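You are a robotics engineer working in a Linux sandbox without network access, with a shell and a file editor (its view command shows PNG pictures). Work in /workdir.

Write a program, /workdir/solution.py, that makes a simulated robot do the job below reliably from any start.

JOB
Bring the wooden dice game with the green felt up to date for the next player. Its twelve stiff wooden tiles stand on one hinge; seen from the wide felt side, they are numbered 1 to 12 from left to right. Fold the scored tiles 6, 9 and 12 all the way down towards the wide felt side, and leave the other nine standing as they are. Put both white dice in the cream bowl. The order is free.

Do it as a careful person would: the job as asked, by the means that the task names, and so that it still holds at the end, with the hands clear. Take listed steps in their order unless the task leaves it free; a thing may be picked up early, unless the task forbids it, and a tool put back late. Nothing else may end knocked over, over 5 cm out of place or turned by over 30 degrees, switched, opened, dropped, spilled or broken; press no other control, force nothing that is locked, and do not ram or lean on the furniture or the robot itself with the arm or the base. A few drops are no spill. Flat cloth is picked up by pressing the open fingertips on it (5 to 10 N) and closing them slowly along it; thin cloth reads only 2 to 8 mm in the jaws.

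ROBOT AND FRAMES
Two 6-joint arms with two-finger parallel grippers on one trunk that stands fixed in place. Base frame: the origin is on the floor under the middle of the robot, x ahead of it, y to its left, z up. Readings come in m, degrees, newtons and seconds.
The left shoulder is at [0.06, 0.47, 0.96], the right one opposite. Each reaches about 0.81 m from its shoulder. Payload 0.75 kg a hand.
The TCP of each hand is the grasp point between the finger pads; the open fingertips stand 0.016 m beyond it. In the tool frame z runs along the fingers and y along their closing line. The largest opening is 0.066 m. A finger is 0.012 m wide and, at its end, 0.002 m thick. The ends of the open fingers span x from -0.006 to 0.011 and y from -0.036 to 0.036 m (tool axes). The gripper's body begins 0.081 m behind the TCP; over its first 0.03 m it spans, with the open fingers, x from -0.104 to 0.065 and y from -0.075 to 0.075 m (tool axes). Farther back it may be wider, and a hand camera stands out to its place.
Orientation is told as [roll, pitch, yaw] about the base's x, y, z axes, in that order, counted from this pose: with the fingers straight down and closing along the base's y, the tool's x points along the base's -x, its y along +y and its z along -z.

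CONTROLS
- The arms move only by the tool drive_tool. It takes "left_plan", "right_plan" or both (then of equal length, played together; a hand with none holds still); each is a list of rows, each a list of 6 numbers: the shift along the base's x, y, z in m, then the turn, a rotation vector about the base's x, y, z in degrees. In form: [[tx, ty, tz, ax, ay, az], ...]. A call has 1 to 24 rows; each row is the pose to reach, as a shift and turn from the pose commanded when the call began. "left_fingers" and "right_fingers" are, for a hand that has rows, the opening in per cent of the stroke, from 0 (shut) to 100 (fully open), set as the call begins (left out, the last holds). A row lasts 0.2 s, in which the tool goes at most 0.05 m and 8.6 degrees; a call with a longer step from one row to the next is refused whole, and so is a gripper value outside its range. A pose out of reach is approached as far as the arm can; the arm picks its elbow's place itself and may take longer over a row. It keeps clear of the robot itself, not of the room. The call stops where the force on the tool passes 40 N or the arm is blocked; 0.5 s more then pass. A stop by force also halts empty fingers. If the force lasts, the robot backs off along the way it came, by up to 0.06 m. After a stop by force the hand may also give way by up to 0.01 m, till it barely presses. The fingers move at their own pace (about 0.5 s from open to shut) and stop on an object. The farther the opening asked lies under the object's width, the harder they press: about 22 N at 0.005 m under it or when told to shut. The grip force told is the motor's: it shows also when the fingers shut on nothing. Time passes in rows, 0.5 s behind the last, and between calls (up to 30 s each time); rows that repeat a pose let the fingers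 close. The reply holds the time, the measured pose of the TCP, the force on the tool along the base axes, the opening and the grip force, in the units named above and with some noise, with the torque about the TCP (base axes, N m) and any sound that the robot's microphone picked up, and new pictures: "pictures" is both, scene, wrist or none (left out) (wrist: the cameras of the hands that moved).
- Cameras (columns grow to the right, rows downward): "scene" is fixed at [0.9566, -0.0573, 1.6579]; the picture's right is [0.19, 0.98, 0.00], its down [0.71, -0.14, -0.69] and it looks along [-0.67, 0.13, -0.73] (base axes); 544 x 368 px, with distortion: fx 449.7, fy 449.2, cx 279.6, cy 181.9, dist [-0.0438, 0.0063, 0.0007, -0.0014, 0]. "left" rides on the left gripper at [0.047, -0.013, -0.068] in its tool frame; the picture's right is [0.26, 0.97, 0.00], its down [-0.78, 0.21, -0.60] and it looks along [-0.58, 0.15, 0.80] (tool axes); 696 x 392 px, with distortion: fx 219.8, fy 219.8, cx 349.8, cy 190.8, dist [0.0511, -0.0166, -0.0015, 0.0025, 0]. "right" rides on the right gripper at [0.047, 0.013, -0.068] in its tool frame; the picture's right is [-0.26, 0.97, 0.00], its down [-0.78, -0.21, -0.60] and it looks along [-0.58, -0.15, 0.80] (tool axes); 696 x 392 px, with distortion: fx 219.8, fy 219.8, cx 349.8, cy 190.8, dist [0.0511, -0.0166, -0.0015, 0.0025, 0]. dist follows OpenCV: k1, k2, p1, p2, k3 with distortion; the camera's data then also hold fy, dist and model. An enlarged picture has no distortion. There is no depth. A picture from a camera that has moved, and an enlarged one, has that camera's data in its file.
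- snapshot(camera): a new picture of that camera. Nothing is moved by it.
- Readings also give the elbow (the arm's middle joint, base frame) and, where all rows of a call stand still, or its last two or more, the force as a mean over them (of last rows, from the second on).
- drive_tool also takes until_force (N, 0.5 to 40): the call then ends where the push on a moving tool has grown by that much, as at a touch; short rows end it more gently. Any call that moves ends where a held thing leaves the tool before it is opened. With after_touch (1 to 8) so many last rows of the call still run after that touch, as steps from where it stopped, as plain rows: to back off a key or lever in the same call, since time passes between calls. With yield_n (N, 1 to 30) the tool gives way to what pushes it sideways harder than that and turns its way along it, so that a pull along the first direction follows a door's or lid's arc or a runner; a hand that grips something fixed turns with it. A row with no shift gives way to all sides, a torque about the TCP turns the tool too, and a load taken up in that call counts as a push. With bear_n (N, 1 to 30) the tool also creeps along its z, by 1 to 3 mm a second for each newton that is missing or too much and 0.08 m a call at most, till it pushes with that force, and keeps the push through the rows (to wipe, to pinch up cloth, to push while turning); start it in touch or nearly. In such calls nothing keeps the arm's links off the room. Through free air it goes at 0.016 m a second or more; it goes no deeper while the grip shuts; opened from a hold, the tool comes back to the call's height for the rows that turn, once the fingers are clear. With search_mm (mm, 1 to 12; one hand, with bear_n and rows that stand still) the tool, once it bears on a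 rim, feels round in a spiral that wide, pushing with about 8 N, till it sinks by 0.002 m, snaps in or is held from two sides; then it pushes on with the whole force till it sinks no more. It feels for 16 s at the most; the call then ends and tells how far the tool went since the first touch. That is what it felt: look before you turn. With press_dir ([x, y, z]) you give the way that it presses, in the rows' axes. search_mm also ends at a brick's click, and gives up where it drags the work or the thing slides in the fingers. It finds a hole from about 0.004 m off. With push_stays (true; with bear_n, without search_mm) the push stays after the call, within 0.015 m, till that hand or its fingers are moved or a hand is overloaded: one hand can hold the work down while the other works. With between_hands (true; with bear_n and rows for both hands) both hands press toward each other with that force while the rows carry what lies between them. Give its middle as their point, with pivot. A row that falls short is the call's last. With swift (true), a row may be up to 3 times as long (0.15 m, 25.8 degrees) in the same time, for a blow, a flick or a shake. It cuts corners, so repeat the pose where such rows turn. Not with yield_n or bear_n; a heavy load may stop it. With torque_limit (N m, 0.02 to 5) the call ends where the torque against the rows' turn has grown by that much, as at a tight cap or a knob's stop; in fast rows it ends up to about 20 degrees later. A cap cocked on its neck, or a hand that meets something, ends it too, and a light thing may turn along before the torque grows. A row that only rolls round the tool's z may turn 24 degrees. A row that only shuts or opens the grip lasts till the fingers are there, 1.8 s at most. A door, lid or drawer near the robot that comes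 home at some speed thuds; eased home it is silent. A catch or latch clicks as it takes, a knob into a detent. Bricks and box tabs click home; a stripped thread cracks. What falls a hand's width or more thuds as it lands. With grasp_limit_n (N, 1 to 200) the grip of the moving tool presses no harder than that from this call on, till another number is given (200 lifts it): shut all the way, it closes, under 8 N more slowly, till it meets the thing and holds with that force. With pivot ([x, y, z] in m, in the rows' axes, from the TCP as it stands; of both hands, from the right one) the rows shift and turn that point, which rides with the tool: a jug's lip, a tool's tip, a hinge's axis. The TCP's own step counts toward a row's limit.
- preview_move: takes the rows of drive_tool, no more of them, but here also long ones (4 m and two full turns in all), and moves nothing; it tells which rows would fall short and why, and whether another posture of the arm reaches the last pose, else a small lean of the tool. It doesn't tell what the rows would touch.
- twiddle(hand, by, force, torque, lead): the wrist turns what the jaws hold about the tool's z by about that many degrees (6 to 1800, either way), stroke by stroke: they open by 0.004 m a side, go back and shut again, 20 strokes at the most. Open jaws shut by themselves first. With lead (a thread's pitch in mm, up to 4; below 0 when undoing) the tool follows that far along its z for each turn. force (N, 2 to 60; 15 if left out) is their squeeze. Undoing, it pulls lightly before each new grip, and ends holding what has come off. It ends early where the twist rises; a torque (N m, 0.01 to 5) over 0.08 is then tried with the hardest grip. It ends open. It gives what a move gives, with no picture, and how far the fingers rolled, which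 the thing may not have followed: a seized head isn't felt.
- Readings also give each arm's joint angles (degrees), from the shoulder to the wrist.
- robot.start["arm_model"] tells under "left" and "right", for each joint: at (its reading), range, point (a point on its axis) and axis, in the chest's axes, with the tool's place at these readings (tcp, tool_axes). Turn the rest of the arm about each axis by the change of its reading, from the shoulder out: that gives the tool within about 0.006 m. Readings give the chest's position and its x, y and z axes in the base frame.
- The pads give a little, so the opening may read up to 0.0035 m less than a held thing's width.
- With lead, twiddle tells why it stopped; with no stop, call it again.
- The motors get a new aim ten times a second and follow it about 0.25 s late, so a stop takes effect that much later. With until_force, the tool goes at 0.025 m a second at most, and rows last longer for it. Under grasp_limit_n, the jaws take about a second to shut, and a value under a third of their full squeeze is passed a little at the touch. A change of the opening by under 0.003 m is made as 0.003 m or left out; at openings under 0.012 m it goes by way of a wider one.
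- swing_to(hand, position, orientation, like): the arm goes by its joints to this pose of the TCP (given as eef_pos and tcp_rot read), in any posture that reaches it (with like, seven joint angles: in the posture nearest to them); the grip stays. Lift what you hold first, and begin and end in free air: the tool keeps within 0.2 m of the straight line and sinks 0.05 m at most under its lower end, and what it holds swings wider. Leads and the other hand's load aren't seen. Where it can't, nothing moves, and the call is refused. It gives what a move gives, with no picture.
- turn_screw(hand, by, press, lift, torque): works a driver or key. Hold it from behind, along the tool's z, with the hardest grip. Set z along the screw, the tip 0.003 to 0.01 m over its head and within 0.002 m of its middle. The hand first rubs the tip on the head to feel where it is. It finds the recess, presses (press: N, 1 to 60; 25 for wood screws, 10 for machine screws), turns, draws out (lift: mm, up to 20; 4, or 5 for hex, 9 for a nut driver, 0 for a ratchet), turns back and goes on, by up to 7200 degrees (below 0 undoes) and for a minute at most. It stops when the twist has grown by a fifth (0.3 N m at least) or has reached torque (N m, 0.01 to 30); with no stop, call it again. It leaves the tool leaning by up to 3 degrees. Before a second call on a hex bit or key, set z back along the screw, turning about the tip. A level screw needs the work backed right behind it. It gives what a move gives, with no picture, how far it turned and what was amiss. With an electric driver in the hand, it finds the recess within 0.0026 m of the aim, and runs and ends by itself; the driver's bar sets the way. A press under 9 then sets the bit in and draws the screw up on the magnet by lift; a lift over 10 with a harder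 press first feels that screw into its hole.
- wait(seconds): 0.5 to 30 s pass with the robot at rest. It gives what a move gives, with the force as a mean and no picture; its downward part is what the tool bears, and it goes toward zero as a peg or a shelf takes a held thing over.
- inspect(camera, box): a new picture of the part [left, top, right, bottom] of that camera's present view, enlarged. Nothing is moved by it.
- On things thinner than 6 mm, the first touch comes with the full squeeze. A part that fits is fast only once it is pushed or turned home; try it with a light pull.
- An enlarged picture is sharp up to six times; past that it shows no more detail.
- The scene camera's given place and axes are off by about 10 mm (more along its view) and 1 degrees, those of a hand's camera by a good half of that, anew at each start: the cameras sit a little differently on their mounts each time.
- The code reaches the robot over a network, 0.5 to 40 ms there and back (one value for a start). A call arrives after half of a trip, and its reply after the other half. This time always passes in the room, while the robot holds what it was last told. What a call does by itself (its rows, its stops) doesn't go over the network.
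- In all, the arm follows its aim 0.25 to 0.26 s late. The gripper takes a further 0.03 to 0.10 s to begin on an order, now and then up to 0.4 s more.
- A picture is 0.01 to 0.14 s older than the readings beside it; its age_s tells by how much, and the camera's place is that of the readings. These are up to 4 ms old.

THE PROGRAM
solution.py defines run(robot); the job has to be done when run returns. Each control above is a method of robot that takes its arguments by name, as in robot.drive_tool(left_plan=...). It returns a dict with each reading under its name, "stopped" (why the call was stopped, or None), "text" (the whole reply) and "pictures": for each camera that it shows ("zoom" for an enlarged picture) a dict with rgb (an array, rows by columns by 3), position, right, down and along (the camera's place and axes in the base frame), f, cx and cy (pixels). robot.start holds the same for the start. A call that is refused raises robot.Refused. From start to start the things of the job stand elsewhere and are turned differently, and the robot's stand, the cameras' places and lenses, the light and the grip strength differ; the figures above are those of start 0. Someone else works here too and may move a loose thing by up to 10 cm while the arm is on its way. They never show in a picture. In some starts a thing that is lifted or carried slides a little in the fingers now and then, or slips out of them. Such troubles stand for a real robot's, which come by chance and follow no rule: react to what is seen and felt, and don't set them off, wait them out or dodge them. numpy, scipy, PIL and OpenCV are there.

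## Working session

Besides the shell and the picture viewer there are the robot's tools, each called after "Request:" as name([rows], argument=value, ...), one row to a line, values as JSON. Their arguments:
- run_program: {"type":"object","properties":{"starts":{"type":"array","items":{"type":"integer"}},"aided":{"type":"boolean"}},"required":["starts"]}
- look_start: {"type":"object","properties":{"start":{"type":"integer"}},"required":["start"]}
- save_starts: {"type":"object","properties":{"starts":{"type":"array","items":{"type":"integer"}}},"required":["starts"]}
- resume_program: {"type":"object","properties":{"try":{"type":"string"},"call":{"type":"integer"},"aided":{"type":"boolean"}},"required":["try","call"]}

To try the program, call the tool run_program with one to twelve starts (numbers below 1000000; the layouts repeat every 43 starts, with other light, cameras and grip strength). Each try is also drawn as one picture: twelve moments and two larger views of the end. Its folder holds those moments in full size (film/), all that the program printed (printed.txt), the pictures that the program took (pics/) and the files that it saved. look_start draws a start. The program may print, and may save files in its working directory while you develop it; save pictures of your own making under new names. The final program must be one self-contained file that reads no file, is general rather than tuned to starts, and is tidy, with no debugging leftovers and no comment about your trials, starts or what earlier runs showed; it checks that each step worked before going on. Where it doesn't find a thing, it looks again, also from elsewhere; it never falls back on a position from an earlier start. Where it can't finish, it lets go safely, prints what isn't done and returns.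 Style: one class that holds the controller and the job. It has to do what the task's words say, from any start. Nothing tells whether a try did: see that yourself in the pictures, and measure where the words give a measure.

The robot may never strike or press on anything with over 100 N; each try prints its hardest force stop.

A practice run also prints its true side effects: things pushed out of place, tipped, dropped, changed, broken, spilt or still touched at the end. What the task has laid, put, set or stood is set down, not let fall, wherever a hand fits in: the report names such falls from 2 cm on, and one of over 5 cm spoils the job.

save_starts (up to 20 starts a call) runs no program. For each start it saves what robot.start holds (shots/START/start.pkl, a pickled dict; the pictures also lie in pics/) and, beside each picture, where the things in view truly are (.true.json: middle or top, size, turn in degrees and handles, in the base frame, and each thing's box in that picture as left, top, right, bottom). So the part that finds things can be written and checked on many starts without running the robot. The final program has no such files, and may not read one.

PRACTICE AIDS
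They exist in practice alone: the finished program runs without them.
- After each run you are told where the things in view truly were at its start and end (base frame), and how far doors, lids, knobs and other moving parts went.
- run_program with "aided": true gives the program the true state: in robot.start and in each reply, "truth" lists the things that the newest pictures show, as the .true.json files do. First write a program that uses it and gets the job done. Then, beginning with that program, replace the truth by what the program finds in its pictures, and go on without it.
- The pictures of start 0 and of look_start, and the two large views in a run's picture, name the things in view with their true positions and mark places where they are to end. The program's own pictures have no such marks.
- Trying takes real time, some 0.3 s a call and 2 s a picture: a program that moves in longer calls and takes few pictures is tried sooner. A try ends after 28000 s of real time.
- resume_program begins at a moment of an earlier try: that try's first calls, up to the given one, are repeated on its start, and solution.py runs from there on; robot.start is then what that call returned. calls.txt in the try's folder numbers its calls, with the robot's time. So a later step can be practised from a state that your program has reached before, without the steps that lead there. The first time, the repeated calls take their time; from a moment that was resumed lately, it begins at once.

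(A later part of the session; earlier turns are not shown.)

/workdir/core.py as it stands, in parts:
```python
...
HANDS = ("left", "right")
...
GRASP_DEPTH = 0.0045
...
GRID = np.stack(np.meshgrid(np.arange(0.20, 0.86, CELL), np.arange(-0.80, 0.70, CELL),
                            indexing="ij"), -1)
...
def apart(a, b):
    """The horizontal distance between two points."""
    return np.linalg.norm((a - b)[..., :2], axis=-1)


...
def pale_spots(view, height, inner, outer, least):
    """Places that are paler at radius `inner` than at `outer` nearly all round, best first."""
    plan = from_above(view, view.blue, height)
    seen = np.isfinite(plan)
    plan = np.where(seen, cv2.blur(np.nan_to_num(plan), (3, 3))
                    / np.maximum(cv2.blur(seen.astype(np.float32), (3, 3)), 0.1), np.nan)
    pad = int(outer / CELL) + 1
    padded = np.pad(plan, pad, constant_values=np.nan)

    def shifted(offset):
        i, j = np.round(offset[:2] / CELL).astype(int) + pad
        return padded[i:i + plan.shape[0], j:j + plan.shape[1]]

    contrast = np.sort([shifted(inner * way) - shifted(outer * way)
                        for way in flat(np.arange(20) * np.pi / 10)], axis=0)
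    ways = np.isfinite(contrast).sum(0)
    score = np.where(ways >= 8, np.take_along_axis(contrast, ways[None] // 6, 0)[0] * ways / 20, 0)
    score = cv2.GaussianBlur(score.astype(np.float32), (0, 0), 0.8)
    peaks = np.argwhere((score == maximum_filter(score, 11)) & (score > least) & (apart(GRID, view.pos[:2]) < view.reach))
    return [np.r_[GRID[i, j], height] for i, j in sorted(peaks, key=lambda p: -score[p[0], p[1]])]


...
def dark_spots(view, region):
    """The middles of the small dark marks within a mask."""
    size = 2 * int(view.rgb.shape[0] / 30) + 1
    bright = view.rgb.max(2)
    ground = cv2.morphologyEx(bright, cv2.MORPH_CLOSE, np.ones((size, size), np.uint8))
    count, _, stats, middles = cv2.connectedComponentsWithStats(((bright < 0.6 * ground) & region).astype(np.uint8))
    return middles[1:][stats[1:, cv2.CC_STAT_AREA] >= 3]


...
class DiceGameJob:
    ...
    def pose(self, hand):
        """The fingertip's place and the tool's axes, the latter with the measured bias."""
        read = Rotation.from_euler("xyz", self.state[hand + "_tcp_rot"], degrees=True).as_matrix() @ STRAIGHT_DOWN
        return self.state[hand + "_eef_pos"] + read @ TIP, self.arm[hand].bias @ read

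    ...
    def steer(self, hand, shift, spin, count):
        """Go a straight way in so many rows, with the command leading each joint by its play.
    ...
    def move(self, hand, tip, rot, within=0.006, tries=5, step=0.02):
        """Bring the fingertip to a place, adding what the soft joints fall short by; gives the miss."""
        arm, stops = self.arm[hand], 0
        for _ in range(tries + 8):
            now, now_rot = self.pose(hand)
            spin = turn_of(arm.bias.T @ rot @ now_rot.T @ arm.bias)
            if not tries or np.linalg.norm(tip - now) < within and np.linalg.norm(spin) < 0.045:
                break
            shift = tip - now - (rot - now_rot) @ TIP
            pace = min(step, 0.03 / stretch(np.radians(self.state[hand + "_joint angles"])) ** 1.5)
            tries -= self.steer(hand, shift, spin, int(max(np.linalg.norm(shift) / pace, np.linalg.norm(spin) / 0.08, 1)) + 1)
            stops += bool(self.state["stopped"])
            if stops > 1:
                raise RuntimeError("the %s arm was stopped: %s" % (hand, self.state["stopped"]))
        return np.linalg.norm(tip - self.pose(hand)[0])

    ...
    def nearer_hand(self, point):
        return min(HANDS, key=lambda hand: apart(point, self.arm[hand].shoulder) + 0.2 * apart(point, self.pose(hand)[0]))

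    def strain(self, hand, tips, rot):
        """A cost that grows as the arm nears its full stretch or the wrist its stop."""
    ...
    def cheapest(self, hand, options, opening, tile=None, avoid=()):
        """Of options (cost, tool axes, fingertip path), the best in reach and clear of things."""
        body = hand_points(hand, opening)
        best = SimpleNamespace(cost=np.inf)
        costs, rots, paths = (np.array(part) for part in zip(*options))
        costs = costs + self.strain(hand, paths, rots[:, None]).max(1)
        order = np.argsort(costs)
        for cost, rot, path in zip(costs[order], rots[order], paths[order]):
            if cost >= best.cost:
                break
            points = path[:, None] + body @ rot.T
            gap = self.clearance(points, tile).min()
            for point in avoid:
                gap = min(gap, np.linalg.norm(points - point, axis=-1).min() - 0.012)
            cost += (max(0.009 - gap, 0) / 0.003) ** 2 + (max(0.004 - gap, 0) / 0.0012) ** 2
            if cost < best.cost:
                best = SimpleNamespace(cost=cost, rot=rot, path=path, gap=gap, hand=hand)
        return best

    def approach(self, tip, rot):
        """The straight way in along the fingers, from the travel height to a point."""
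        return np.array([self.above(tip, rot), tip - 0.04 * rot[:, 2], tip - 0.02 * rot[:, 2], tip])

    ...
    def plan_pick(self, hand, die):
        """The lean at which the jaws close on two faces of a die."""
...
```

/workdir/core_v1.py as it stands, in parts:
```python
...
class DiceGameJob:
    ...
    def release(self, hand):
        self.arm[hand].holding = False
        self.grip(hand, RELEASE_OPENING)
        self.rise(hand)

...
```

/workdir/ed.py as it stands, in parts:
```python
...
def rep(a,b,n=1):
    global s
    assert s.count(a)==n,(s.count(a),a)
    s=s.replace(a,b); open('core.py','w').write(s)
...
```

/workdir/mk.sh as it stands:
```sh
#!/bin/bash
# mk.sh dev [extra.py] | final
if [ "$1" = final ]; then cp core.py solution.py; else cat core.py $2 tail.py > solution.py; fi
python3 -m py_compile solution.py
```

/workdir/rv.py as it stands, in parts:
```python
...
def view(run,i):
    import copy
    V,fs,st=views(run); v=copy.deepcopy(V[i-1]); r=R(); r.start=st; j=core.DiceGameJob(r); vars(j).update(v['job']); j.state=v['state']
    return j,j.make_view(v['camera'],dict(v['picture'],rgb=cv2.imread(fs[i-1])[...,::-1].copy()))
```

```bash
cd /workdir && sed -n 840,1260p core.py; cat tail.py
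```

```text
            guess = guess * [1, 1, 0] + self.counter * UP
            scale = pixels_per_metre(view, guess + BOWL_HEIGHT * UP) / 1000
            shift = best_shift(view, rim_outline(view, guess, np.eye(3))[0], shifts, max(1.5, 2 * scale))[0]
            fit = fit_edges(view, guess + shift, np.eye(3), rim_outline,
                            [max(3, int(scale * mm)) for mm in (7, 5, 3, 2, 1.5)],
                            [0.02, 0.02, 0.005, 1e-6, 0.025, 0.025, 1e-6])
            share, count = (0.8, 48) if near is None else (0.7 if apart(fit.origin, near) < 0.012 else 0.8, 30)
            if fit.share > share and fit.count >= count and abs(fit.origin[2] - self.counter) < 0.025:
                self.bowl = fit.origin
                self.straighten(view, fit)
                return True
        return False

    def find_bowl(self):
        """Find the bowl and measure it from close by."""
        for view in self.viewpoints(self.bowl if self.bowl is not None else self.game and self.game.origin):
            if self.fit_bowl(view) and any(self.bowl_views(self.nearer_hand(self.bowl))):
                self.bowl_known = True
                return
        raise RuntimeError("the bowl is not found")

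    def bowl_views(self, hand):
        """Pictures from over the bowl, from different sides, in which its rim is found."""
        toward = self.azimuth(hand, self.bowl)
        for heading in toward + np.array([0, 0.6, -0.6]):
            self.look_from(hand, self.bowl + 0.13 * UP - 0.035 * flat(heading), heading)
            self.grip(hand, STROKE)
            view = self.look(hand)
            if self.fit_bowl(view, self.bowl):
                yield view

    def fit_die(self, view, guess):
        """Enlarge a spot and fit a die there; gives the fit, or None if it is no die."""
        if not in_sight(view, guess):
            return None
        view = self.zoom(view, guess, 0.028)
        scale = pixels_per_metre(view, guess) / 1000
        span = np.arange(-0.014, 0.0141, 0.001)
        shifts = np.stack(np.meshgrid(span, span, [0]), -1).reshape(-1, 3)
        starts = []
        for yaw in np.radians(np.arange(0, 90, 11.25)):
            shift, score = best_shift(view, die_outline(view, guess, turn(yaw * UP))[0], shifts, 1.2 * scale)
            starts.append((score, guess + shift, turn(yaw * UP)))
        depth, lean = (0.006, 0.03) if view.camera in HANDS else (0.001, 1e-6)
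        fit = fit_edges(view, *max(starts, key=lambda start: start[0])[1:], die_outline,
                        [max(3, int(scale * mm)) for mm in (3, 2, 1.5, 1, 0.7, 0.5)],
                        [0.02, 0.02, depth, 0.3, lean, lean, 1e-6])
        at, axes = fit.seen
        pips = dark_spots(view, covered_by(view, at + (DIE_HALF - DIE_ROUND / 2) * CUBE @ axes.T) & ~view.hidden)
        if fit.share < 0.58 or fit.count < 32 or not len(pips) or abs(fit.origin[2] - self.counter - DIE_HALF) > 0.02:
            return None
        return fit

    def loose_dice(self, view, near=None):
        """A die that a picture shows outside the bowl, near a point if one is given, and its neighbour."""
        spots = pale_spots(view, self.counter + 1.4 * DIE_HALF, 0.002, 0.024, 0.08)
        spots = [spot - 0.4 * DIE_HALF * UP for spot in spots if not self.in_bowl(spot)][:8]
        if near is not None:
            spots = [spot for spot in spots if apart(spot, near) < 0.15][:5]
            spots = sorted(spots, key=lambda spot: apart(spot, near) > 0.05) + [near]
        found = []
        for spot in spots[:6]:
            if len(found) + self.placed < DICE and all(0.014 < apart(spot, die.origin) < 0.07 for die in found):
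                fit = self.fit_die(view, spot)
                if fit and not self.in_bowl(fit.origin) and all(apart(fit.origin, die.origin) > 0.012 for die in found):
                    found.append(fit)
        return found

    def in_bowl(self, point):
        return self.bowl is not None and apart(point, self.bowl) < 0.035

    def find_dice(self, near):
        """Look until a die is seen outside the bowl; tells whether one is."""
        for hand in HANDS:
            self.park(hand)
        for view in self.viewpoints(near):
            self.dice = self.loose_dice(view)
            if self.dice and (view.camera in HANDS or len(self.missed_picks) < 2):
                return True
        return False

    def pips_in_bowl(self, view):
        """The places of the pips that show in the bowl."""
        view = self.zoom(view, self.bowl + 0.02 * UP, 0.05)
        floor = self.bowl + 0.025 * UP + 0.045 * flat(np.linspace(0, 2 * np.pi, 24))
        rim = self.bowl + BOWL_HEIGHT * UP + (BOWL_RADIUS - 0.005) * flat(np.linspace(0, 2 * np.pi, 24))
        fingers = cv2.dilate(view.hidden.astype(np.uint8), np.ones((15, 15), np.uint8)) > 0
        pips = dark_spots(view, covered_by(view, floor) & covered_by(view, rim) & ~fingers)
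        height = self.bowl[2] + BOWL_WALL[0, 1] + 1.5 * DIE_HALF
        return on_plane(view, pips, height) if len(pips) else np.zeros((0, 3))

    def count_in_bowl(self, hand, expected):
        """How many dice show in the bowl: the pips of two spread wider than one die."""
        count = 0
        for view in self.bowl_views(hand):
            pips = self.pips_in_bowl(view)
            if len(pips):
                count = max(count, 1 + int(apart(pips[:, None], pips).max() > 3.3 * DIE_HALF))
            if count >= expected:
                return expected
        return count

    # ------------------------------------------------------------ tiles

    def at_tile(self, number, path, aside=0.0):
        """Points (x, z) from a tile's hinge, in the base frame."""
        local = tile_frame(number, 0)[0] + np.insert(np.array(path, float), 1, aside, axis=-1)
        return self.game.origin + local @ self.game.rot.T

    def facing(self, hand):
        """The heading across the hinge that points away from a hand's shoulder."""
        across = bearing(self.game.rot[:, 0])
        return across + np.pi * (np.cos(across - self.azimuth(hand, self.game.origin)) < 0)

    def plan_stroke(self, number, path, hands=HANDS):
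        """The hand, its lean and its offset along the hinge that leave a tile's neighbours the most room."""
        corners = [hinge + axes @ np.where(corner + (1,), TILE_HIGH, TILE_LOW)
                   for other in {number - 1, number + 1} & set(self.angles)
                   for hinge, axes in [tile_frame(other, self.angles[other])] for corner in np.ndindex(2, 2)]
        corners = self.game.origin + np.array(corners) @ self.game.rot.T
        points = self.at_tile(number, path)
        dense = np.linspace(points[:-1], points[1:], 8).reshape(-1, 1, 3)
        plans = []
        for hand in hands:
            facing = self.facing(hand)
            swing = np.angle(np.exp(1j * (self.azimuth(hand, points[-1]) - facing)))
            for aside in (-0.004, -0.002, 0, 0.002, 0.004):
                shift, options = aside * self.game.rot[:, 1], []
                for tilt in range(0, 40, 2):
                    for share in (0, 0.4, 0.8, 1.2):
                        rot = leaning(facing, tilt, facing + share * swing)
                        room = max(wedge_distance((corners - dense - shift) @ rot).min(), -0.002)
                        cost = (tilt / 20) ** 2 + (aside / 0.004) ** 2 + (max(0.011 - room, 0) / 0.003) ** 2
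                        options.append((cost, rot, points + shift))
                plans.append(self.cheapest(hand, options, 0.0, tile=number))
                plans[-1].aside = aside
        return min(plans, key=lambda plan: plan.cost)

    def measure_game(self, hand):
        """Measure the game anew from where a hand is; gives the picture and the game as it shows there."""
        view = self.look(hand)
        seen = self.fit_game(view, [(self.game.origin, self.game.rot)], (16, 10, 6))
        if seen is None:
            self.find_game()
            raise RuntimeError("the game was not where it had been seen")
        return view, *seen

    def push_tile(self, number, path, angle):
        """Set the shut fingertips at the start of a path and push a tile along it, toward an angle."""
        plan = self.plan_stroke(number, path)
        hand = plan.hand
        if plan.cost > 45:
            raise RuntimeError("tile %d is out of reach" % number)
        self.travel(hand, self.at_tile(number, OVER_TILE[0]), plan.rot)
        for stage, allowed in zip(OVER_TILE, (0.03, 0.013)):
            self.move(hand, self.at_tile(number, stage, plan.aside), plan.rot, within=0.005)
            self.measure_game(hand)
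            if np.linalg.norm(self.at_tile(number, stage) - self.pose(hand)[0]) > allowed:
                raise RuntimeError("the game was not where it had been seen")
            plan = self.plan_stroke(number, path, [hand])
            self.grip(hand, 0.0)
        if path[0][0] > 0:
            self.move(hand, self.at_tile(number, (path[0][0], OVER_TILE[-1][1]), plan.aside), plan.rot)
        self.unchecked |= {number - 1, number, number + 1} & set(self.angles)
        self.move(hand, plan.path[0], plan.rot, within=0.004, step=0.008)
        if all(self.move(hand, point, plan.rot, within=0.002, tries=1, step=0.006) < 0.006 for point in plan.path[1:]):
            self.angles[number] = angle
        self.move(hand, self.at_tile(number, OVER_TILE[-1], plan.aside), plan.rot, within=0.012, tries=3)

    def view_tile(self, number):
        """Look down on a tile from one side and another; an unexpected angle has to show twice."""
        inward = 1 if number < 6 else -1
        for offset in (1.5, -1.5, 3, -3, 0):
            spot = self.at_tile(number + inward * offset, (-0.012, 0.11))
            hand = self.nearer_hand(spot)
            self.look_from(hand, spot, self.facing(hand))
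            for other, angle in tile_angles(*self.measure_game(hand), self.angles).items():
                self.doubtful.discard(other)
                self.unchecked.add(other)
                if abs(angle - self.angles[other]) <= TILE_PLAY_DEG:
                    self.unchecked.remove(other)
                self.angles[other] = angle
            if number not in self.unchecked:
                return
        self.unchecked.remove(number)
        self.doubtful.add(number)

    def tiles_wrong(self):
        return [number for number in sorted(self.angles, reverse=True)
                if abs(self.angles[number] - (FOLDED_DEG if number in SCORED else 0)) > TILE_PLAY_DEG]

    def pushes_due(self):
        """Leaning tiles to stand up again, then scored ones to fold, each with its path and its angle."""
        wrong = self.tiles_wrong()
        return [(n, RAISE_PATH, 0.0) for n in wrong if n not in SCORED and self.angles[n] < TOPPLE_DEG] + \
            [(n, FOLD_PATH if self.angles[n] < TOPPLE_DEG else PRESS_PATH, FOLDED_DEG) for n in wrong if n in SCORED]

    def tend_tiles(self):
        """Look at a tile that may have moved since it was seen, or else push the next one."""
        if self.game is None:
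            self.find_game()
        elif self.unchecked:
            self.view_tile(max(self.unchecked, key=lambda number: (number in SCORED, number)))
        else:
            self.push_tile(*self.pushes_due()[0])

    # ------------------------------------------------------------ dice

    def plan_pick(self, hand, die):
        """The lean at which the jaws close on two faces of a die."""
        toward = self.azimuth(hand, die.origin)
        missed = [heading for other, place, heading in self.missed_picks
                  if other == hand and apart(place, die.origin) < 0.05]
        options = []
        for face in bearing(die.rot[:, 0]) + np.arange(4) * np.pi / 2:
            for twist in (0, -10, 10, -22, 22, 45):
                heading = face + np.radians(twist)
                if np.cos(heading - toward) > -0.2:
                    for tilt in range(0, 41, 4):
                        rot = leaning(heading, tilt, heading)
                        cost = (tilt / 16) ** 2 + abs(twist) / 4 + 2 * (1 - np.cos(heading - toward)) \
                            + 3 * np.sum(np.cos(np.subtract(missed, heading)) > 0.8)
                        options.append((cost, rot, self.approach(self.grasp_point(die, rot), rot)))
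        others = [other.origin for other in self.dice if apart(other.origin, die.origin) > 0.012]
        return self.cheapest(hand, options, PICK_OPENING, avoid=others)

    @staticmethod
    def grasp_point(die, rot):
        return die.origin + GRASP_DEPTH * rot[:, 2]

    def plan_release(self, hand, pips=()):
        """Where in the bowl, and at what lean, to set a die down."""
        toward = self.azimuth(hand, self.bowl)
        places = []
        for radius in (0.008, 0.016, 0.024, 0.032, 0.042):
            slope = np.interp(radius + DIE_HALF / 2, *BOWL_WALL.T) - BOWL_WALL[0, 1]
            for spot in self.bowl + radius * flat(toward + np.arange(8) * np.pi / 4):
                crowding = np.mean([max(0.022 - apart(spot, pip), 0) / 0.004 for pip in pips] or [0])
                for fall in RELEASE_HEIGHTS:
                    if fall > slope + 0.002:
                        cost = (radius / 0.025) ** 2 + (fall / 0.01) ** 2 + max(fall - 0.016, 0) / 0.001 \
                            + crowding ** 2 * (1 if fall < 2 * DIE_HALF else 0.4)
                        places.append((cost, spot + (BOWL_WALL[0, 1] + DIE_HALF + fall) * UP))
        options = [(cost + (tilt / 20) ** 2 + (twist / 30) ** 2, rot, self.approach(place + GRASP_DEPTH * rot[:, 2], rot))
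                   for tilt in range(0, 52, 3) for twist in (-25, 0, 25)
                   for rot in [leaning(toward + np.radians(twist), tilt, toward)] for cost, place in places]
        return self.cheapest(hand, options, RELEASE_OPENING, avoid=pips)

    def plan_rest(self, hand, near):
        """A free place for a die toward a point; between things that stand on the counter, so never off it."""
        known = [self.bowl, *self.pick_places]
        if self.game is not None:
            known += list(self.game.origin + GAME_HALF * CUBE[::2, :2] @ self.game.rot[:, :2].T)
        area = cv2.convexHull(np.array(known, np.float32)[:, :2].copy())
        spots = [np.r_[spot, self.counter + DIE_HALF] for spot in GRID[::10, ::10].reshape(-1, 2)
                 if cv2.pointPolygonTest(area, tuple(spot), True) > 0.01]
        spots = [spot for spot in spots if self.clearance(spot + 0.04 * UP) > 0.035 and apart(spot, self.bowl) > 0.11]
        options = []
        for spot in spots + self.pick_places[-1:]:
            toward = self.azimuth(hand, spot)
            for tilt in range(0, 41, 8):
                rot = leaning(toward, tilt, toward)
                cost = (tilt / 12) ** 2 + apart(spot, near) / 0.03 \
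                    + 50 * any(apart(spot, die.origin) < 0.05 for die in self.dice)
                options.append((cost, rot, self.approach(spot + 0.004 * UP + GRASP_DEPTH * rot[:, 2], rot)))
        return self.cheapest(hand, options, RELEASE_OPENING)

    def pick(self, hand, die):
        """Close in on a die, looking again at every stage, and lift it."""
        plan = self.plan_pick(hand, die)
        for _ in range(4):
            self.travel(hand, plan.path[0], plan.rot)
            self.grip(hand, STROKE)
            view, before = self.look(hand), die.origin
            self.dice = self.loose_dice(view, before)
            if not self.dice:
                raise RuntimeError("the die is not where it was seen")
            die = min(self.dice, key=lambda die: apart(die.origin, before))
            self.straighten(view, die)
            plan = self.plan_pick(hand, die)
            if plan.cost > 45:
                raise RuntimeError("the %s hand cannot get at the die" % hand)
            if apart(die.origin, before) < 0.03:
                break
        self.grip(hand, PICK_OPENING)
        self.move(hand, plan.path[0], plan.rot, within=0.01)
        for back, allowed in ((0.035, 0.012), (0.012, 0.006)):
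            self.move(hand, self.grasp_point(die, plan.rot) - back * plan.rot[:, 2], plan.rot, within=0.003, step=0.015)
            seen = self.fit_die(self.look(hand), die.origin)
            if seen is None or apart(seen.origin, die.origin) > allowed:
                raise RuntimeError("the die is not where it was seen")
            die = seen
        self.move(hand, self.grasp_point(die, plan.rot), plan.rot, within=0.0015, tries=4, step=0.006)
        self.grip(hand, 0.0)
        if not DIE_HALF < self.opening(hand) < 2.5 * DIE_HALF:
            self.grip(hand, PICK_OPENING)
            raise RuntimeError("the fingers did not close on the die")
        self.arm[hand].holding = True
        self.pick_places.append(die.origin)
        self.dice = [other for other in self.dice if apart(other.origin, die.origin) > 0.012]
        self.rise(hand)

    def set_down(self, hand, tip, rot):
        if self.move(hand, tip, rot, within=0.002, tries=3, step=0.01) > 0.008:
            raise RuntimeError("the die does not get down to its place")
        self.arm[hand].holding = False
        self.grip(hand, RELEASE_OPENING)
        self.rise(hand)

    def put_on_counter(self, hand, near):
        plan = self.plan_rest(hand, near)
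        for _ in range(3):
            self.travel(hand, plan.path[0], plan.rot)
            view, before = self.look(hand), plan.path[-1]
            self.fit_bowl(view, self.bowl)
            self.dice += self.loose_dice(view, before)
            plan = self.plan_rest(hand, near)
            if apart(plan.path[-1], before) < 0.03:
                break
        for point in plan.path[:-1:2]:
            self.move(hand, point, plan.rot, within=0.005)
        self.set_down(hand, plan.path[-1], plan.rot)
        self.dice.append(SimpleNamespace(origin=plan.path[-1], rot=turn(bearing(plan.rot[:, 0]) * UP)))

    def put_in_bowl(self, hand):
        """Carry the die over the bowl, measure the bowl from there and set the die on a free spot."""
        plan = self.plan_release(hand)
        for _ in range(5):
            if plan.cost > 80:
                break
            self.travel(hand, plan.path[0], plan.rot)
            view, before = self.look(hand), self.bowl
            if not self.fit_bowl(view, before):
                if not self.fit_bowl(self.look("scene")):
                    break
                plan = self.plan_release(hand)
                continue
            plan = self.plan_release(hand, self.pips_in_bowl(view))
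            if apart(self.bowl, before) > 0.025 or plan.cost > 80:
                continue
            self.move(hand, plan.path[0], plan.rot, within=0.01)
            self.move(hand, self.above(plan.path[-1], plan.rot, BOWL_HEIGHT + 0.02), plan.rot, within=0.004)
            before = self.bowl
            if self.fit_bowl(self.look(hand), before) and apart(self.bowl, before) < 0.01:
                self.move(hand, plan.path[-2] + self.bowl - before, plan.rot, within=0.003, step=0.012)
                return self.set_down(hand, plan.path[-1] + self.bowl - before, plan.rot)
        self.bowl_known = False
        raise RuntimeError("no way into the bowl is found")

    def move_die(self):
        """Bring one loose die into the bowl or, if no hand reaches both, half way there."""
        if not self.bowl_known:
            self.find_bowl()
        release = {hand: self.plan_release(hand).cost for hand in HANDS}
        setter = min(HANDS, key=release.get)
        if not self.dice and not self.find_dice(self.last_held if self.last_held is not None else self.bowl):
            self.placed = self.count_in_bowl(setter, DICE)
            if self.placed < DICE:
                raise RuntimeError("a die is not found")
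            return
        cost, die, hand = min(((self.plan_pick(hand, die).cost + min(release[hand], release[setter] + 12), die, hand)
                               for die in self.dice for hand in HANDS), key=lambda choice: choice[0])
        try:
            self.pick(hand, die)
        except RuntimeError:
            self.missed_picks.append((hand, die.origin, bearing(-self.pose(hand)[1][:, 0])))
            raise
        self.missed_picks = []
        if release[hand] > release[setter] + 12:
            self.put_on_counter(hand, self.arm[setter].shoulder)
        else:
            self.put_in_bowl(hand)
            self.last_held = None
            self.placed = self.count_in_bowl(hand, self.placed + 1)

    # ------------------------------------------------------------ the whole

    def let_go(self, hand):
        """Bring a hand clear of the things, empty."""
        self.rise(hand)
        if self.arm[hand].holding:
            self.put_on_counter(hand, self.pick_places[-1])

    def attempt(self, step, *arguments):
        """Run a step; tells whether it went through."""
        try:
            step(*arguments)
            return True
        except (RuntimeError, self.robot.Refused) as trouble:
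            print("Trouble:", trouble)
            return False

    def persist(self, step, done, tries):
        """Repeat a step until its work is done, clearing the hands after each trouble."""
        for _ in range(tries):
            if not done() and not self.attempt(step):
                for hand in HANDS:
                    any(self.attempt(self.let_go, hand) for _ in range(3))

    def run(self):
        for hand in HANDS:
            self.attempt(self.calibrate, hand)
        self.persist(self.find_game, lambda: self.game is not None, 2)
        self.persist(self.move_die, lambda: self.placed == DICE, 12)
        self.persist(self.tend_tiles, lambda: not self.pushes_due() and not self.unchecked, 28)
        for hand in HANDS:
            self.attempt(self.park, hand)
        undone = ["tile %d is not as it should be" % number for number in self.tiles_wrong()]
        undone += ["tile %d could not be checked" % number for number in sorted(self.unchecked | self.doubtful)]
        if self.placed < DICE:
            undone.append("only %d of the dice are seen in the bowl" % self.placed)
        print("Not done: " + "; ".join(undone) if undone else "Done.")


def run(robot):
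    DiceGameJob(robot).run()


# ======== development logging ========
import pickle as _pk, traceback as _tb, time as _time
_LOG, _TR = [], []
def _strip(r):
    r = {k: v for k, v in r.items() if k != 'text' or r.get('stopped')}
    if 'pictures' in r: r['pictures'] = {c: {k: v for k, v in p.items() if k != 'rgb'} for c, p in r['pictures'].items()}
    return r
class _Proxy:
    def __init__(s, r): s._r = r; s.start = r.start; s.Refused = r.Refused
    def __getattr__(s, n):
        f = getattr(s._r, n)
        def g(**k):
            r = f(**k); _LOG.append((n, k, _strip(r)))
            if r.get('stopped'): _t('STOPPED', r['stopped'])
            return r
        return g
def _f(a):
    if isinstance(a, np.ndarray): return str(np.round(a, 4).tolist()) if a.size <= 3 else '(%s)' % (a.shape,)
    if isinstance(a, (float, np.floating)): return '%.4g' % a
    if isinstance(a, dict): return '{' + ' '.join('%s:%s' % (k, _f(v)) for k, v in a.items()) + '}'
    if isinstance(a, SimpleNamespace):
        if hasattr(a, 'rgb'): return a.camera
        if hasattr(a, 'share'): return 'fit(%s yaw %.0f skew %s n %d sh %.2f)' % (_f(a.origin), np.degrees(bearing(a.rot[:, 0])), np.round(np.degrees(a.skew), 1).tolist(), a.count, a.share)
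        if hasattr(a, 'gap'): return 'plan(%s cost %.1f gap %.1f tilt %.0f head %.0f end %s)' % (a.hand, a.cost, a.gap * 1000, np.degrees(np.arccos(min(1, -a.rot[2, 2]))), np.degrees(bearing(-a.rot[:, 0])), _f(a.path[-1]))
    return str(a)[:90]
def _t(*a): _TR.append('%d/%d ' % (len(_LOG), sum(len(x[2].get('pictures') or ()) for x in _LOG)) + ' '.join(_f(x) for x in a))
def _wrap(name, show):
    f = getattr(DiceGameJob, name, None)
    if f is None: return
    def g(self, *a, **k):
        if show is None: _t('>>', name, *[x for x in a[:2] if not isinstance(x, tuple)])
        try: r = f(self, *a, **k)
        except Exception as e: _t('!!', name, repr(e)); raise
        if show: _t(name, *show(self, a, k, r))
        return r
    setattr(DiceGameJob, name, g)
for _n in ('find_game', 'find_bowl', 'find_dice', 'push_tile', 'view_tile', 'pick', 'put_in_bowl', 'put_on_counter', 'park', 'set_down'): _wrap(_n, None)
_wrap('count_in_bowl', lambda s, a, k, r: (a[1], '->', r))
_ta = tile_angles
def tile_angles(*a):
    r = _ta(*a); _t('read_tiles', {n: int(v) for n, v in sorted(r.items())}); return r
_wrap('move', lambda s, a, k, r: (a[0], a[1], 'err', np.round((s.pose(a[0])[0] - a[1]) * 1000, 1), 'el', round(s.state[a[0] + '_joint angles'][3]), 'F', np.round(s.state[a[0] + '_contact_force'])))
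_wrap('grip', lambda s, a, k, r: (a[0], a[1], s.opening(a[0])))
_wrap('fit_game', lambda s, a, k, r: (r is not None, s.game and s.game.origin, s.game and np.degrees(bearing(s.game.rot[:, 0])), 'bias', np.round(np.degrees(turn_of(s.arm[a[0].camera].bias)), 1)))
_wrap('fit_bowl', lambda s, a, k, r: (a[0], r, s.bowl))
_wrap('fit_die', lambda s, a, k, r: (a[0], a[1], r is not None))
_wrap('pips_in_bowl', lambda s, a, k, r: (np.round((r - s.bowl)[:, :2] * 1000).astype(int).tolist(),))
_wrap('cheapest', lambda s, a, k, r: (r,))
_st = DiceGameJob.steer
def _steer(s, hand, shift, spin, count):
    a = s.pose(hand)[0] + shift; r0 = s.pose(hand)[1]; r = _st(s, hand, shift, spin, count)
    if r: _t('      steer', hand[0], np.round(shift * 1000), 'miss', np.round((s.pose(hand)[0] - a - (turn(spin) @ r0 - r0) @ TIP) * 1000, 1))
    return r
DiceGameJob.steer = _steer
import copy as _cp
_VIEWS = []
_mv = DiceGameJob.make_view
def _make_view(s, camera, picture):
    _VIEWS.append(_cp.deepcopy(dict(camera=camera, picture={k: v for k, v in picture.items() if k != 'rgb'}, state=_strip(s.state), job={k: v for k, v in vars(s).items() if k not in ('robot', 'state')})))
    return _mv(s, camera, picture)
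DiceGameJob.make_view = _make_view
_fe = fit_edges
def fit_edges(view, origin, rot, outline, *a, **k):
    r = _fe(view, origin, rot, outline, *a, **k); _t('   ', outline.__qualname__[:6], r)
    if _HOOK: _HOOK(view, outline, r)
    return r
_HOOK = None
_run = run
def run(robot):
    try: _run(_Proxy(robot))
    except Exception: print(_tb.format_exc()[-700:])
    finally:
        if not getattr(robot, '__dict__', {}).get('offline'):
            _pk.dump((_strip(robot.start), _LOG), open('log.pkl', 'wb')); _pk.dump(_VIEWS, open('views.pkl', 'wb')); open('trace.txt', 'w').write('\n'.join(_TR) + '\n')
```

```bash
cd /workdir && ls runs | tail -5 && cat sm.py && grep -v "steer\|    " runs/021_start49/trace.txt | sed -n 1,140p | cut -c1-170
```

```text
020_start54
020_start62
021_start49
021_start50
021_start62
"""one-line summaries of traces: sm.py 008"""
import sys,glob,re,numpy as np
for d in sorted(glob.glob(f'runs/{sys.argv[1]}_*'),key=lambda d:int(d.split('start')[1])):
    L=open(d+'/trace.txt').read().splitlines()
    g=lambda p:[l for l in L if re.search(p,l)]
    F=[np.linalg.norm(eval(l.split(' F ')[1])) for l in g(' move ')]
    sh=lambda p:' '.join(l.split('sh ')[1][1:4] for l in g(p))
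    last=[];
    for i,l in enumerate(L):
        if '>> set_down' in l:
            c=[x for x in L[:i] if 'cheapest' in x][-1]; last.append(re.search(r'\((\w)\w+ cost (\S+) gap (\S+) tilt (\S+)',c).groups())
    print(d[5:],L[-1].split()[0],'Fmax %.0f'%max(F),'fing',sh('finger fit'),'set',['/'.join(x) for x in last],'cnt',[l.split('count_in_bowl ')[1] for l in g(' count_in_bowl')],'views',len(g('>> view_tile')),'push',[l.split()[-1] for l in g('>> push_tile')],'failfit b%d g%d d%d'%(len(g('fit_bowl [lr].*False')),len(g('fit_game False')),len(g('fit_die .*False'))),'reads',len(g('read_tiles')))
    for l in g('!!|STOPPED')[:8]: print('     ',l[:130])
0/0 grip left 0.066 0.0659
2/1 grip right 0.066 0.0659
4/2 >> find_game
5/3 grip right 0.066 0.0659
7/3 move right [0.5044, -0.2276, 1.12] err [1.2, 1.2, -1.2] el 45 F [6.0, 3.0, -4.0]
9/4 fit_game True [0.6092, -0.2332, 0.9198] 0.5139 bias [2.1, -0.4, 0.7]
9/4 >> find_bowl
10/5 fit_bowl scene True [0.6263, 0.1626, 0.9101]
12/5 move left [0.578, 0.1888, 1.0401] err [1.1, -1.9, -1.2] el 37 F [-6.0, 3.0, 0.0]
12/5 grip left 0.066 0.0659
14/6 fit_bowl left True [0.6094, 0.1326, 0.9177]
14/6 cheapest plan(left cost 4.2 gap 6.4 tilt 27 head -32 end [0.6189, 0.1334, 0.9367])
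14/6 cheapest plan(right cost 459.2 gap -6.4 tilt 51 head 48 end [0.5835, 0.1041, 0.9519])
14/6 >> find_dice [0.6094, 0.1326, 0.9177]
14/6 >> park left
17/6 move left [0.3, 0.47, 1.15] err [-1.7, -1.4, 5.0] el 88 F [10.0, -1.0, 6.0]
17/6 >> park right
19/6 move right [0.3, -0.47, 1.1523] err [-0.7, -0.4, 6.9] el 86 F [12.0, 1.0, 8.0]
21/8 fit_die scene [0.474, 0.104, 0.9278] True
21/8 cheapest plan(left cost 0.8 gap 13.0 tilt 12 head -62 end [0.4757, 0.1058, 0.9234])
21/8 cheapest plan(right cost 20.0 gap 6.6 tilt 40 head 50 end [0.4771, 0.1089, 0.9243])
21/8 >> pick left fit([0.4752, 0.1067, 0.9278] yaw 28 skew [0.0, -0.0, 0.0] n 70 sh 0.97)
21/8 cheapest plan(left cost 0.8 gap 13.0 tilt 12 head -62 end [0.4757, 0.1058, 0.9234])
23/8 move left [0.4644, 0.1267, 1.0348] err [1.0, -1.3, 3.2] el 46 F [1.0, 0.0, -7.0]
23/8 grip left 0.066 0.0659
26/10 fit_die left [0.47, 0.094, 0.9278] True
27/11 fit_die left [0.434, 0.092, 0.9278] False
28/12 fit_die left [0.434, 0.108, 0.9278] False
29/13 fit_die left [0.434, 0.054, 0.9278] False
30/14 fit_die left [0.4752, 0.1067, 0.9278] True
30/14 cheapest plan(left cost 1.1 gap 12.9 tilt 12 head -62 end [0.4726, 0.0909, 0.9233])
31/14 grip left 0.044 0.044
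32/14 move left [0.4615, 0.1118, 1.0348] err [-0.3, 1.2, -7.3] el 46 F [-15.0, 14.0, -8.0]
34/14 move left [0.4692, 0.0973, 0.9576] err [0.4, -1.0, 0.5] el 56 F [-17.0, 15.0, -5.0]
37/16 fit_die left [0.4722, 0.0917, 0.9277] True
38/16 move left [0.4712, 0.0924, 0.9346] err [-1.6, 0.7, -1.7] el 59 F [-0.0, 1.0, 4.0]
41/18 fit_die left [0.472, 0.091, 0.9273] True
43/18 move left [0.472, 0.0898, 0.9225] err [-0.3, -1.1, -0.6] el 58 F [-6.0, 6.0, 2.0]
44/18 grip left 0 0.0149
45/18 move left [0.4503, 0.108, 1.0348] err [4.4, -2.7, 6.0] el 44 F [0.0, 0.0, -8.0]
45/18 >> put_in_bowl left
45/18 cheapest plan(left cost 4.2 gap 6.4 tilt 27 head -32 end [0.6189, 0.1334, 0.9367])
48/18 !! move RuntimeError('the die slipped out of the fingers')
48/18 !! put_in_bowl RuntimeError('the die slipped out of the fingers')
48/18 cheapest plan(left cost 4.2 gap 6.4 tilt 27 head -32 end [0.6189, 0.1334, 0.9367])
48/18 cheapest plan(right cost 459.2 gap -6.4 tilt 51 head 48 end [0.5835, 0.1041, 0.9519])
48/18 >> find_dice [0.5, 0.1271, 1.0371]
48/18 >> park left
50/18 move left [0.3, 0.47, 1.15] err [-1.5, 1.2, 5.4] el 88 F [10.0, -1.0, 7.0]
50/18 >> park right
50/18 move right [0.3, -0.47, 1.1523] err [-4.6, -2.2, 7.2] el 87 F [4.0, -0.0, 2.0]
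52/20 fit_die scene [0.636, 0.002, 0.9278] False
53/21 fit_die scene [0.502, 0.228, 0.9278] True
53/21 cheapest plan(left cost 0.4 gap 14.5 tilt 4 head -59 end [0.5019, 0.2291, 0.9232])
53/21 cheapest plan(right cost 3609.2 gap 6.4 tilt 40 head 53 end [0.5035, 0.2317, 0.9242])
53/21 >> pick left fit([0.5018, 0.2294, 0.9276] yaw 31 skew [0.0, -0.0, -0.0] n 69 sh 0.96)
53/21 cheapest plan(left cost 0.4 gap 14.5 tilt 4 head -59 end [0.5019, 0.2291, 0.9232])
55/21 move left [0.4979, 0.2358, 1.0348] err [0.4, -0.9, 0.9] el 50 F [-0.0, 0.0, -8.0]
56/21 grip left 0.066 0.0659
59/23 fit_die left [0.5, 0.216, 0.9278] True
60/24 fit_die left [0.436, 0.202, 0.9278] False
60/24 cheapest plan(left cost 0.3 gap 16.2 tilt 4 head -58 end [0.4987, 0.2164, 0.9248])
61/24 grip left 0.044 0.044
62/24 move left [0.4947, 0.2229, 1.0348] err [0.7, 1.6, -3.3] el 50 F [-12.0, 8.0, -5.0]
64/24 move left [0.4974, 0.2185, 0.9597] err [1.3, -1.3, -1.7] el 64 F [-18.0, 10.0, -6.0]
67/26 fit_die left [0.4986, 0.2167, 0.9293] True
68/26 move left [0.4991, 0.216, 0.936] err [-1.2, 1.5, -0.1] el 68 F [2.0, -2.0, 6.0]
71/28 fit_die left [0.4994, 0.2156, 0.9285] True
72/28 move left [0.4995, 0.2151, 0.9238] err [-0.5, 0.2, 0.6] el 69 F [3.0, -2.0, 6.0]
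73/28 grip left 0 0.0149
75/28 move left [0.4905, 0.22, 1.0348] err [-0.4, 0.2, -3.2] el 50 F [20.0, -12.0, 9.0]
75/28 >> put_in_bowl left
75/28 cheapest plan(left cost 4.1 gap 6.4 tilt 27 head -32 end [0.6189, 0.1334, 0.9367])
77/28 move left [0.5763, 0.1596, 1.0348] err [0.8, -1.1, 0.5] el 46 F [-21.0, 13.0, -11.0]
79/29 fit_bowl left True [0.6094, 0.1317, 0.9177]
80/30 pips_in_bowl []
80/30 cheapest plan(left cost 4.3 gap 6.4 tilt 27 head -32 end [0.6189, 0.1324, 0.9367])
80/30 move left [0.5764, 0.1587, 1.0348] err [0.8, -0.3, 0.7] el 46 F [-20.0, 11.0, -9.0]
81/30 move left [0.5911, 0.1496, 1.0008] err [0.2, 1.2, -3.2] el 46 F [-20.0, 11.0, -5.0]
83/31 fit_bowl left True [0.6091, 0.131, 0.9173]
84/31 move left [0.6109, 0.1365, 0.9541] err [-1.7, 1.9, 0.2] el 43 F [-21.0, 13.0, -4.0]
84/31 >> set_down left [0.6186, 0.1318, 0.9363]
86/31 move left [0.6186, 0.1318, 0.9363] err [-0.8, -0.4, -1.5] el 40 F [-23.0, 14.0, -5.0]
87/31 grip left 0.028 0.0278
88/31 move left [0.5793, 0.1552, 1.0348] err [4.5, -2.6, 6.9] el 39 F [0.0, -1.0, -8.0]
89/31 move left [0.5623, 0.1599, 1.0473] err [-0.0, 1.2, -0.5] el 42 F [23.0, -15.0, 8.0]
90/31 grip left 0.066 0.0659
92/32 fit_bowl left True [0.6094, 0.1323, 0.9185]
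93/33 pips_in_bowl [[0, 2], [3, 8], [9, 11], [6, -1], [9, 6], [18, -3]]
93/33 count_in_bowl 1 -> 1
93/33 cheapest plan(left cost 4.3 gap 6.4 tilt 27 head -32 end [0.6189, 0.1331, 0.9375])
93/33 cheapest plan(right cost 458.9 gap -6.4 tilt 51 head 48 end [0.5834, 0.1039, 0.9527])
93/33 >> find_dice [0.6094, 0.1323, 0.9185]
93/33 >> park left
95/33 move left [0.3, 0.47, 1.15] err [-2.6, 1.2, 12.8] el 86 F [9.0, -2.0, 8.0]
95/33 >> park right
95/33 move right [0.3, -0.47, 1.1523] err [-5.5, -2.5, 8.6] el 87 F [2.0, -0.0, 1.0]
97/35 fit_die scene [0.636, 0.002, 0.9278] False
98/36 fit_die scene [0.636, -0.016, 0.9278] False
99/37 fit_die scene [0.502, -0.418, 0.9278] False
100/38 fit_die scene [0.444, -0.508, 0.9278] False
101/39 fit_die scene [0.752, -0.174, 0.9278] False
102/40 fit_die scene [0.446, -0.062, 0.9278] False
104/40 move left [0.4057, 0.1339, 1.1298] err [-0.1, -1.3, 2.6] el 48 F [1.0, -0.0, -7.0]
104/40 grip left 0.066 0.0659
107/42 fit_die left [0.578, 0.046, 0.9278] True
107/42 cheapest plan(left cost 93.4 gap 2.4 tilt 40 head 12 end [0.5766, 0.0488, 0.9272])
107/42 cheapest plan(right cost 187.3 gap 9.4 tilt 40 head 57 end [0.5754, 0.0506, 0.9272])
107/42 >> pick left fit([0.5738, 0.0482, 0.9307] yaw 12 skew [-0.1, -0.5, 0.0] n 70 sh 0.97)
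107/42 cheapest plan(left cost 93.4 gap 2.4 tilt 40 head 12 end [0.5766, 0.0488, 0.9272])
111/42 move left [0.4882, 0.0305, 1.0348] err [-2.3, 3.2, -0.4] el 19 F [-4.0, 10.0, -2.0]
111/42 grip left 0.066 0.0659
114/44 fit_die left [0.582, 0.048, 0.9278] True
114/44 cheapest plan(left cost 72.6 gap 5.2 tilt 40 head 12 end [0.5746, 0.045, 0.9302])
114/44 !! pick RuntimeError('the left hand cannot get at the die')
114/44 cheapest plan(left cost 3.8 gap 6.4 tilt 27 head -32 end [0.613, 0.1235, 0.9375])
114/44 cheapest plan(right cost 458.9 gap -6.4 tilt 51 head 48 end [0.5834, 0.1039, 0.9527])
114/44 cheapest plan(left cost 75.6 gap 5.2 tilt 40 head 12 end [0.5746, 0.045, 0.9302])
114/44 cheapest plan(right cost 146.6 gap 12.4 tilt 40 head 34 end [0.5742, 0.046, 0.9302])
114/44 >> pick left fit([0.5718, 0.0443, 0.9337] yaw 12 skew [-1.2, -1.3, 0.0] n 72 sh 1.00)
114/44 cheapest plan(left cost 75.6 gap 5.2 tilt 40 head 12 end [0.5746, 0.045, 0.9302])
115/44 move left [0.4889, 0.0262, 1.0348] err [-1.5, 4.7, -2.8] el 17 F [2.0, -3.0, 4.0]
115/44 grip left 0.066 0.0659
118/46 fit_die left [0.576, 0.05, 0.9278] True
118/46 cheapest plan(left cost 63.6 gap 6.7 tilt 40 head 12 end [0.5732, 0.0451, 0.9286])
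118/46 !! pick RuntimeError('the left hand cannot get at the die')
118/46 cheapest plan(left cost 3.8 gap 6.4 tilt 27 head -32 end [0.613, 0.1235, 0.9375])
118/46 cheapest plan(right cost 458.9 gap -6.4 tilt 51 head 48 end [0.5834, 0.1039, 0.9527])
118/46 cheapest plan(left cost 66.6 gap 6.7 tilt 40 head 12 end [0.5732, 0.0451, 0.9286])
118/46 cheapest plan(right cost 133.5 gap 10.8 tilt 40 head 34 end [0.5727, 0.0461, 0.9286])
118/46 >> pick left fit([0.5704, 0.0445, 0.9321] yaw 12 skew [-0.0, -0.8, -0.0] n 72 sh 1.00)
118/46 cheapest plan(left cost 66.6 gap 6.7 tilt 40 head 12 end [0.5732, 0.0451, 0.9286])
120/46 move left [0.4861, 0.0262, 1.0348] err [1.2, -1.9, 1.9] el 16 F [8.0, -15.0, 0.0]
120/46 grip left 0.066 0.0659
123/48 fit_die left [0.574, 0.048, 0.9278] True
123/48 cheapest plan(left cost 57.0 gap 7.3 tilt 40 head 12 end [0.5722, 0.0455, 0.928])
123/48 !! pick RuntimeError('the left hand cannot get at the die')
123/48 cheapest plan(left cost 3.8 gap 6.4 tilt 27 head -32 end [0.613, 0.1235, 0.9375])
123/48 cheapest plan(right cost 458.9 gap -6.4 tilt 51 head 48 end [0.5834, 0.1039, 0.9527])
123/48 cheapest plan(left cost 60.0 gap 7.3 tilt 40 head 12 end [0.5722, 0.0455, 0.928])
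```

```bash
cd /workdir && awk 'length>120 {print FILENAME": "FNR": "length}' core.py; cat > /tmp/un.py <<'EOF'
import ast,re,collections
src=open('/workdir/core.py').read()
t=ast.parse(src)
names=collections.Counter(re.findall(r'[A-Za-z_]\w*',src))
for n in ast.walk(t):
    if isinstance(n,(ast.FunctionDef,)):
        if names[n.name]<2: print('unused def',n.name)
        st={x.id for x in ast.walk(n) if isinstance(x,ast.Name) and isinstance(x.ctx,ast.Store)}|{a.arg for a in n.args.args}
        ld={x.id for x in ast.walk(n) if isinstance(x,ast.Name) and isinstance(x.ctx,ast.Load)}
        u=st-ld-{'_','self'}
        if u: print('unused local',n.name,u)
for n in t.body:
    if isinstance(n,ast.Assign):
        for x in ast.walk(n.targets[0]):
            if isinstance(x,ast.Name) and names[x.id]<2: print('unused const',x.id)
attrs=collections.Counter(x.attr for x in ast.walk(t) if isinstance(x,ast.Attribute) and isinstance(x.ctx,ast.Load))
for x in ast.walk(t):
    if isinstance(x,ast.Attribute) and isinstance(x.ctx,ast.Store) and not attrs[x.attr]: print('attr never read',x.attr)
    if isinstance(x,ast.Call) and getattr(x.func,'id','')=='SimpleNamespace':
        for k in x.keywords:
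            if not attrs[k.arg]: print('field never read',k.arg)
EOF
python3 /tmp/un.py; cat ed.py; cat py; tail -8 runs/021_start50/printed.txt
```

```text
core.py: 315: 122
core.py: 559: 126
core.py: 600: 122
core.py: 1083: 122
unused local dark_spots {'count'}
unused def __init__
unused local move_die {'cost'}
field never read gap
s=open('core.py').read()
def rep(a,b,n=1):
    global s
    assert s.count(a)==n,(s.count(a),a)
    s=s.replace(a,b); open('core.py','w').write(s)
def between(a,b,new):
    global s
    i=s.index(a); j=s.index(b,i); s=s[:i]+new+s[j:]; open('core.py','w').write(s)
#!/bin/bash
OMP_NUM_THREADS=1 PYTHONPATH=/workdir:$PYTHONPATH python3 "$@"
DROP mode 2 at [0.398 0.11  1.033]
Trouble: the die slipped out of the fingers
LEANED 8
PRESS 9
Done.
```

```bash
cd /workdir && cat > /tmp/e.py <<'EOF'
from ed import *
rep('''    peaks = np.argwhere((score == maximum_filter(score, 11)) & (score > least) & (apart(GRID, view.pos[:2]) < view.reach))
''','''    score[apart(GRID, view.pos[:2]) >= view.reach] = 0
    peaks = np.argwhere((score == maximum_filter(score, 11)) & (score > least))
''')
rep('''            tries -= self.steer(hand, shift, spin, int(max(np.linalg.norm(shift) / pace, np.linalg.norm(spin) / 0.08, 1)) + 1)
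''','''            count = int(max(np.linalg.norm(shift) / pace, np.linalg.norm(spin) / 0.08, 1)) + 1
            tries -= self.steer(hand, shift, spin, count)
''')
rep('''        return min(HANDS, key=lambda hand: apart(point, self.arm[hand].shoulder) + 0.2 * apart(point, self.pose(hand)[0]))
''','''        return min(HANDS, key=lambda hand: apart(point, self.arm[hand].shoulder)
                   + 0.2 * apart(point, self.pose(hand)[0]))
''')
rep('''        options = [(cost + (tilt / 20) ** 2 + (twist / 30) ** 2, rot, self.approach(place + GRASP_DEPTH * rot[:, 2], rot))
''','''        options = [(cost + (tilt / 20) ** 2 + (twist / 30) ** 2, rot,
                    self.approach(place + GRASP_DEPTH * rot[:, 2], rot))
''')
rep('''    count, _, stats, middles = cv2.connectedComponentsWithStats(((bright < 0.6 * ground) & region).astype(np.uint8))
''','''    _, _, stats, middles = cv2.connectedComponentsWithStats(((bright < 0.6 * ground) & region).astype(np.uint8))
''')
rep('''        cost, die, hand = min(((self.plan_pick(hand, die).cost + min(release[hand], release[setter] + 12), die, hand)
                               for die in self.dice for hand in HANDS), key=lambda choice: choice[0])
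''','''        _, die, hand = min(((self.plan_pick(hand, die).cost + min(release[hand], release[setter] + 12), die, hand)
                            for die in self.dice for hand in HANDS), key=lambda choice: choice[0])
''')
rep("path=path, gap=gap, hand=hand)","path=path, hand=hand)")
rep("        except (RuntimeError, self.robot.Refused) as trouble:","        except (RuntimeError, ValueError, cv2.error, self.robot.Refused) as trouble:")
EOF
./py /tmp/e.py && python3 - <<'EOF'
s=open('/workdir/tail.py').read()
s=s.replace("if hasattr(a, 'gap'): return","if hasattr(a, 'path'): return").replace("a.cost, a.gap * 1000,","a.cost, 0,")
open('/workdir/tail.py','w').write(s)
EOF
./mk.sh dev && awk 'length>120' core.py
```

```text
(no output)
```

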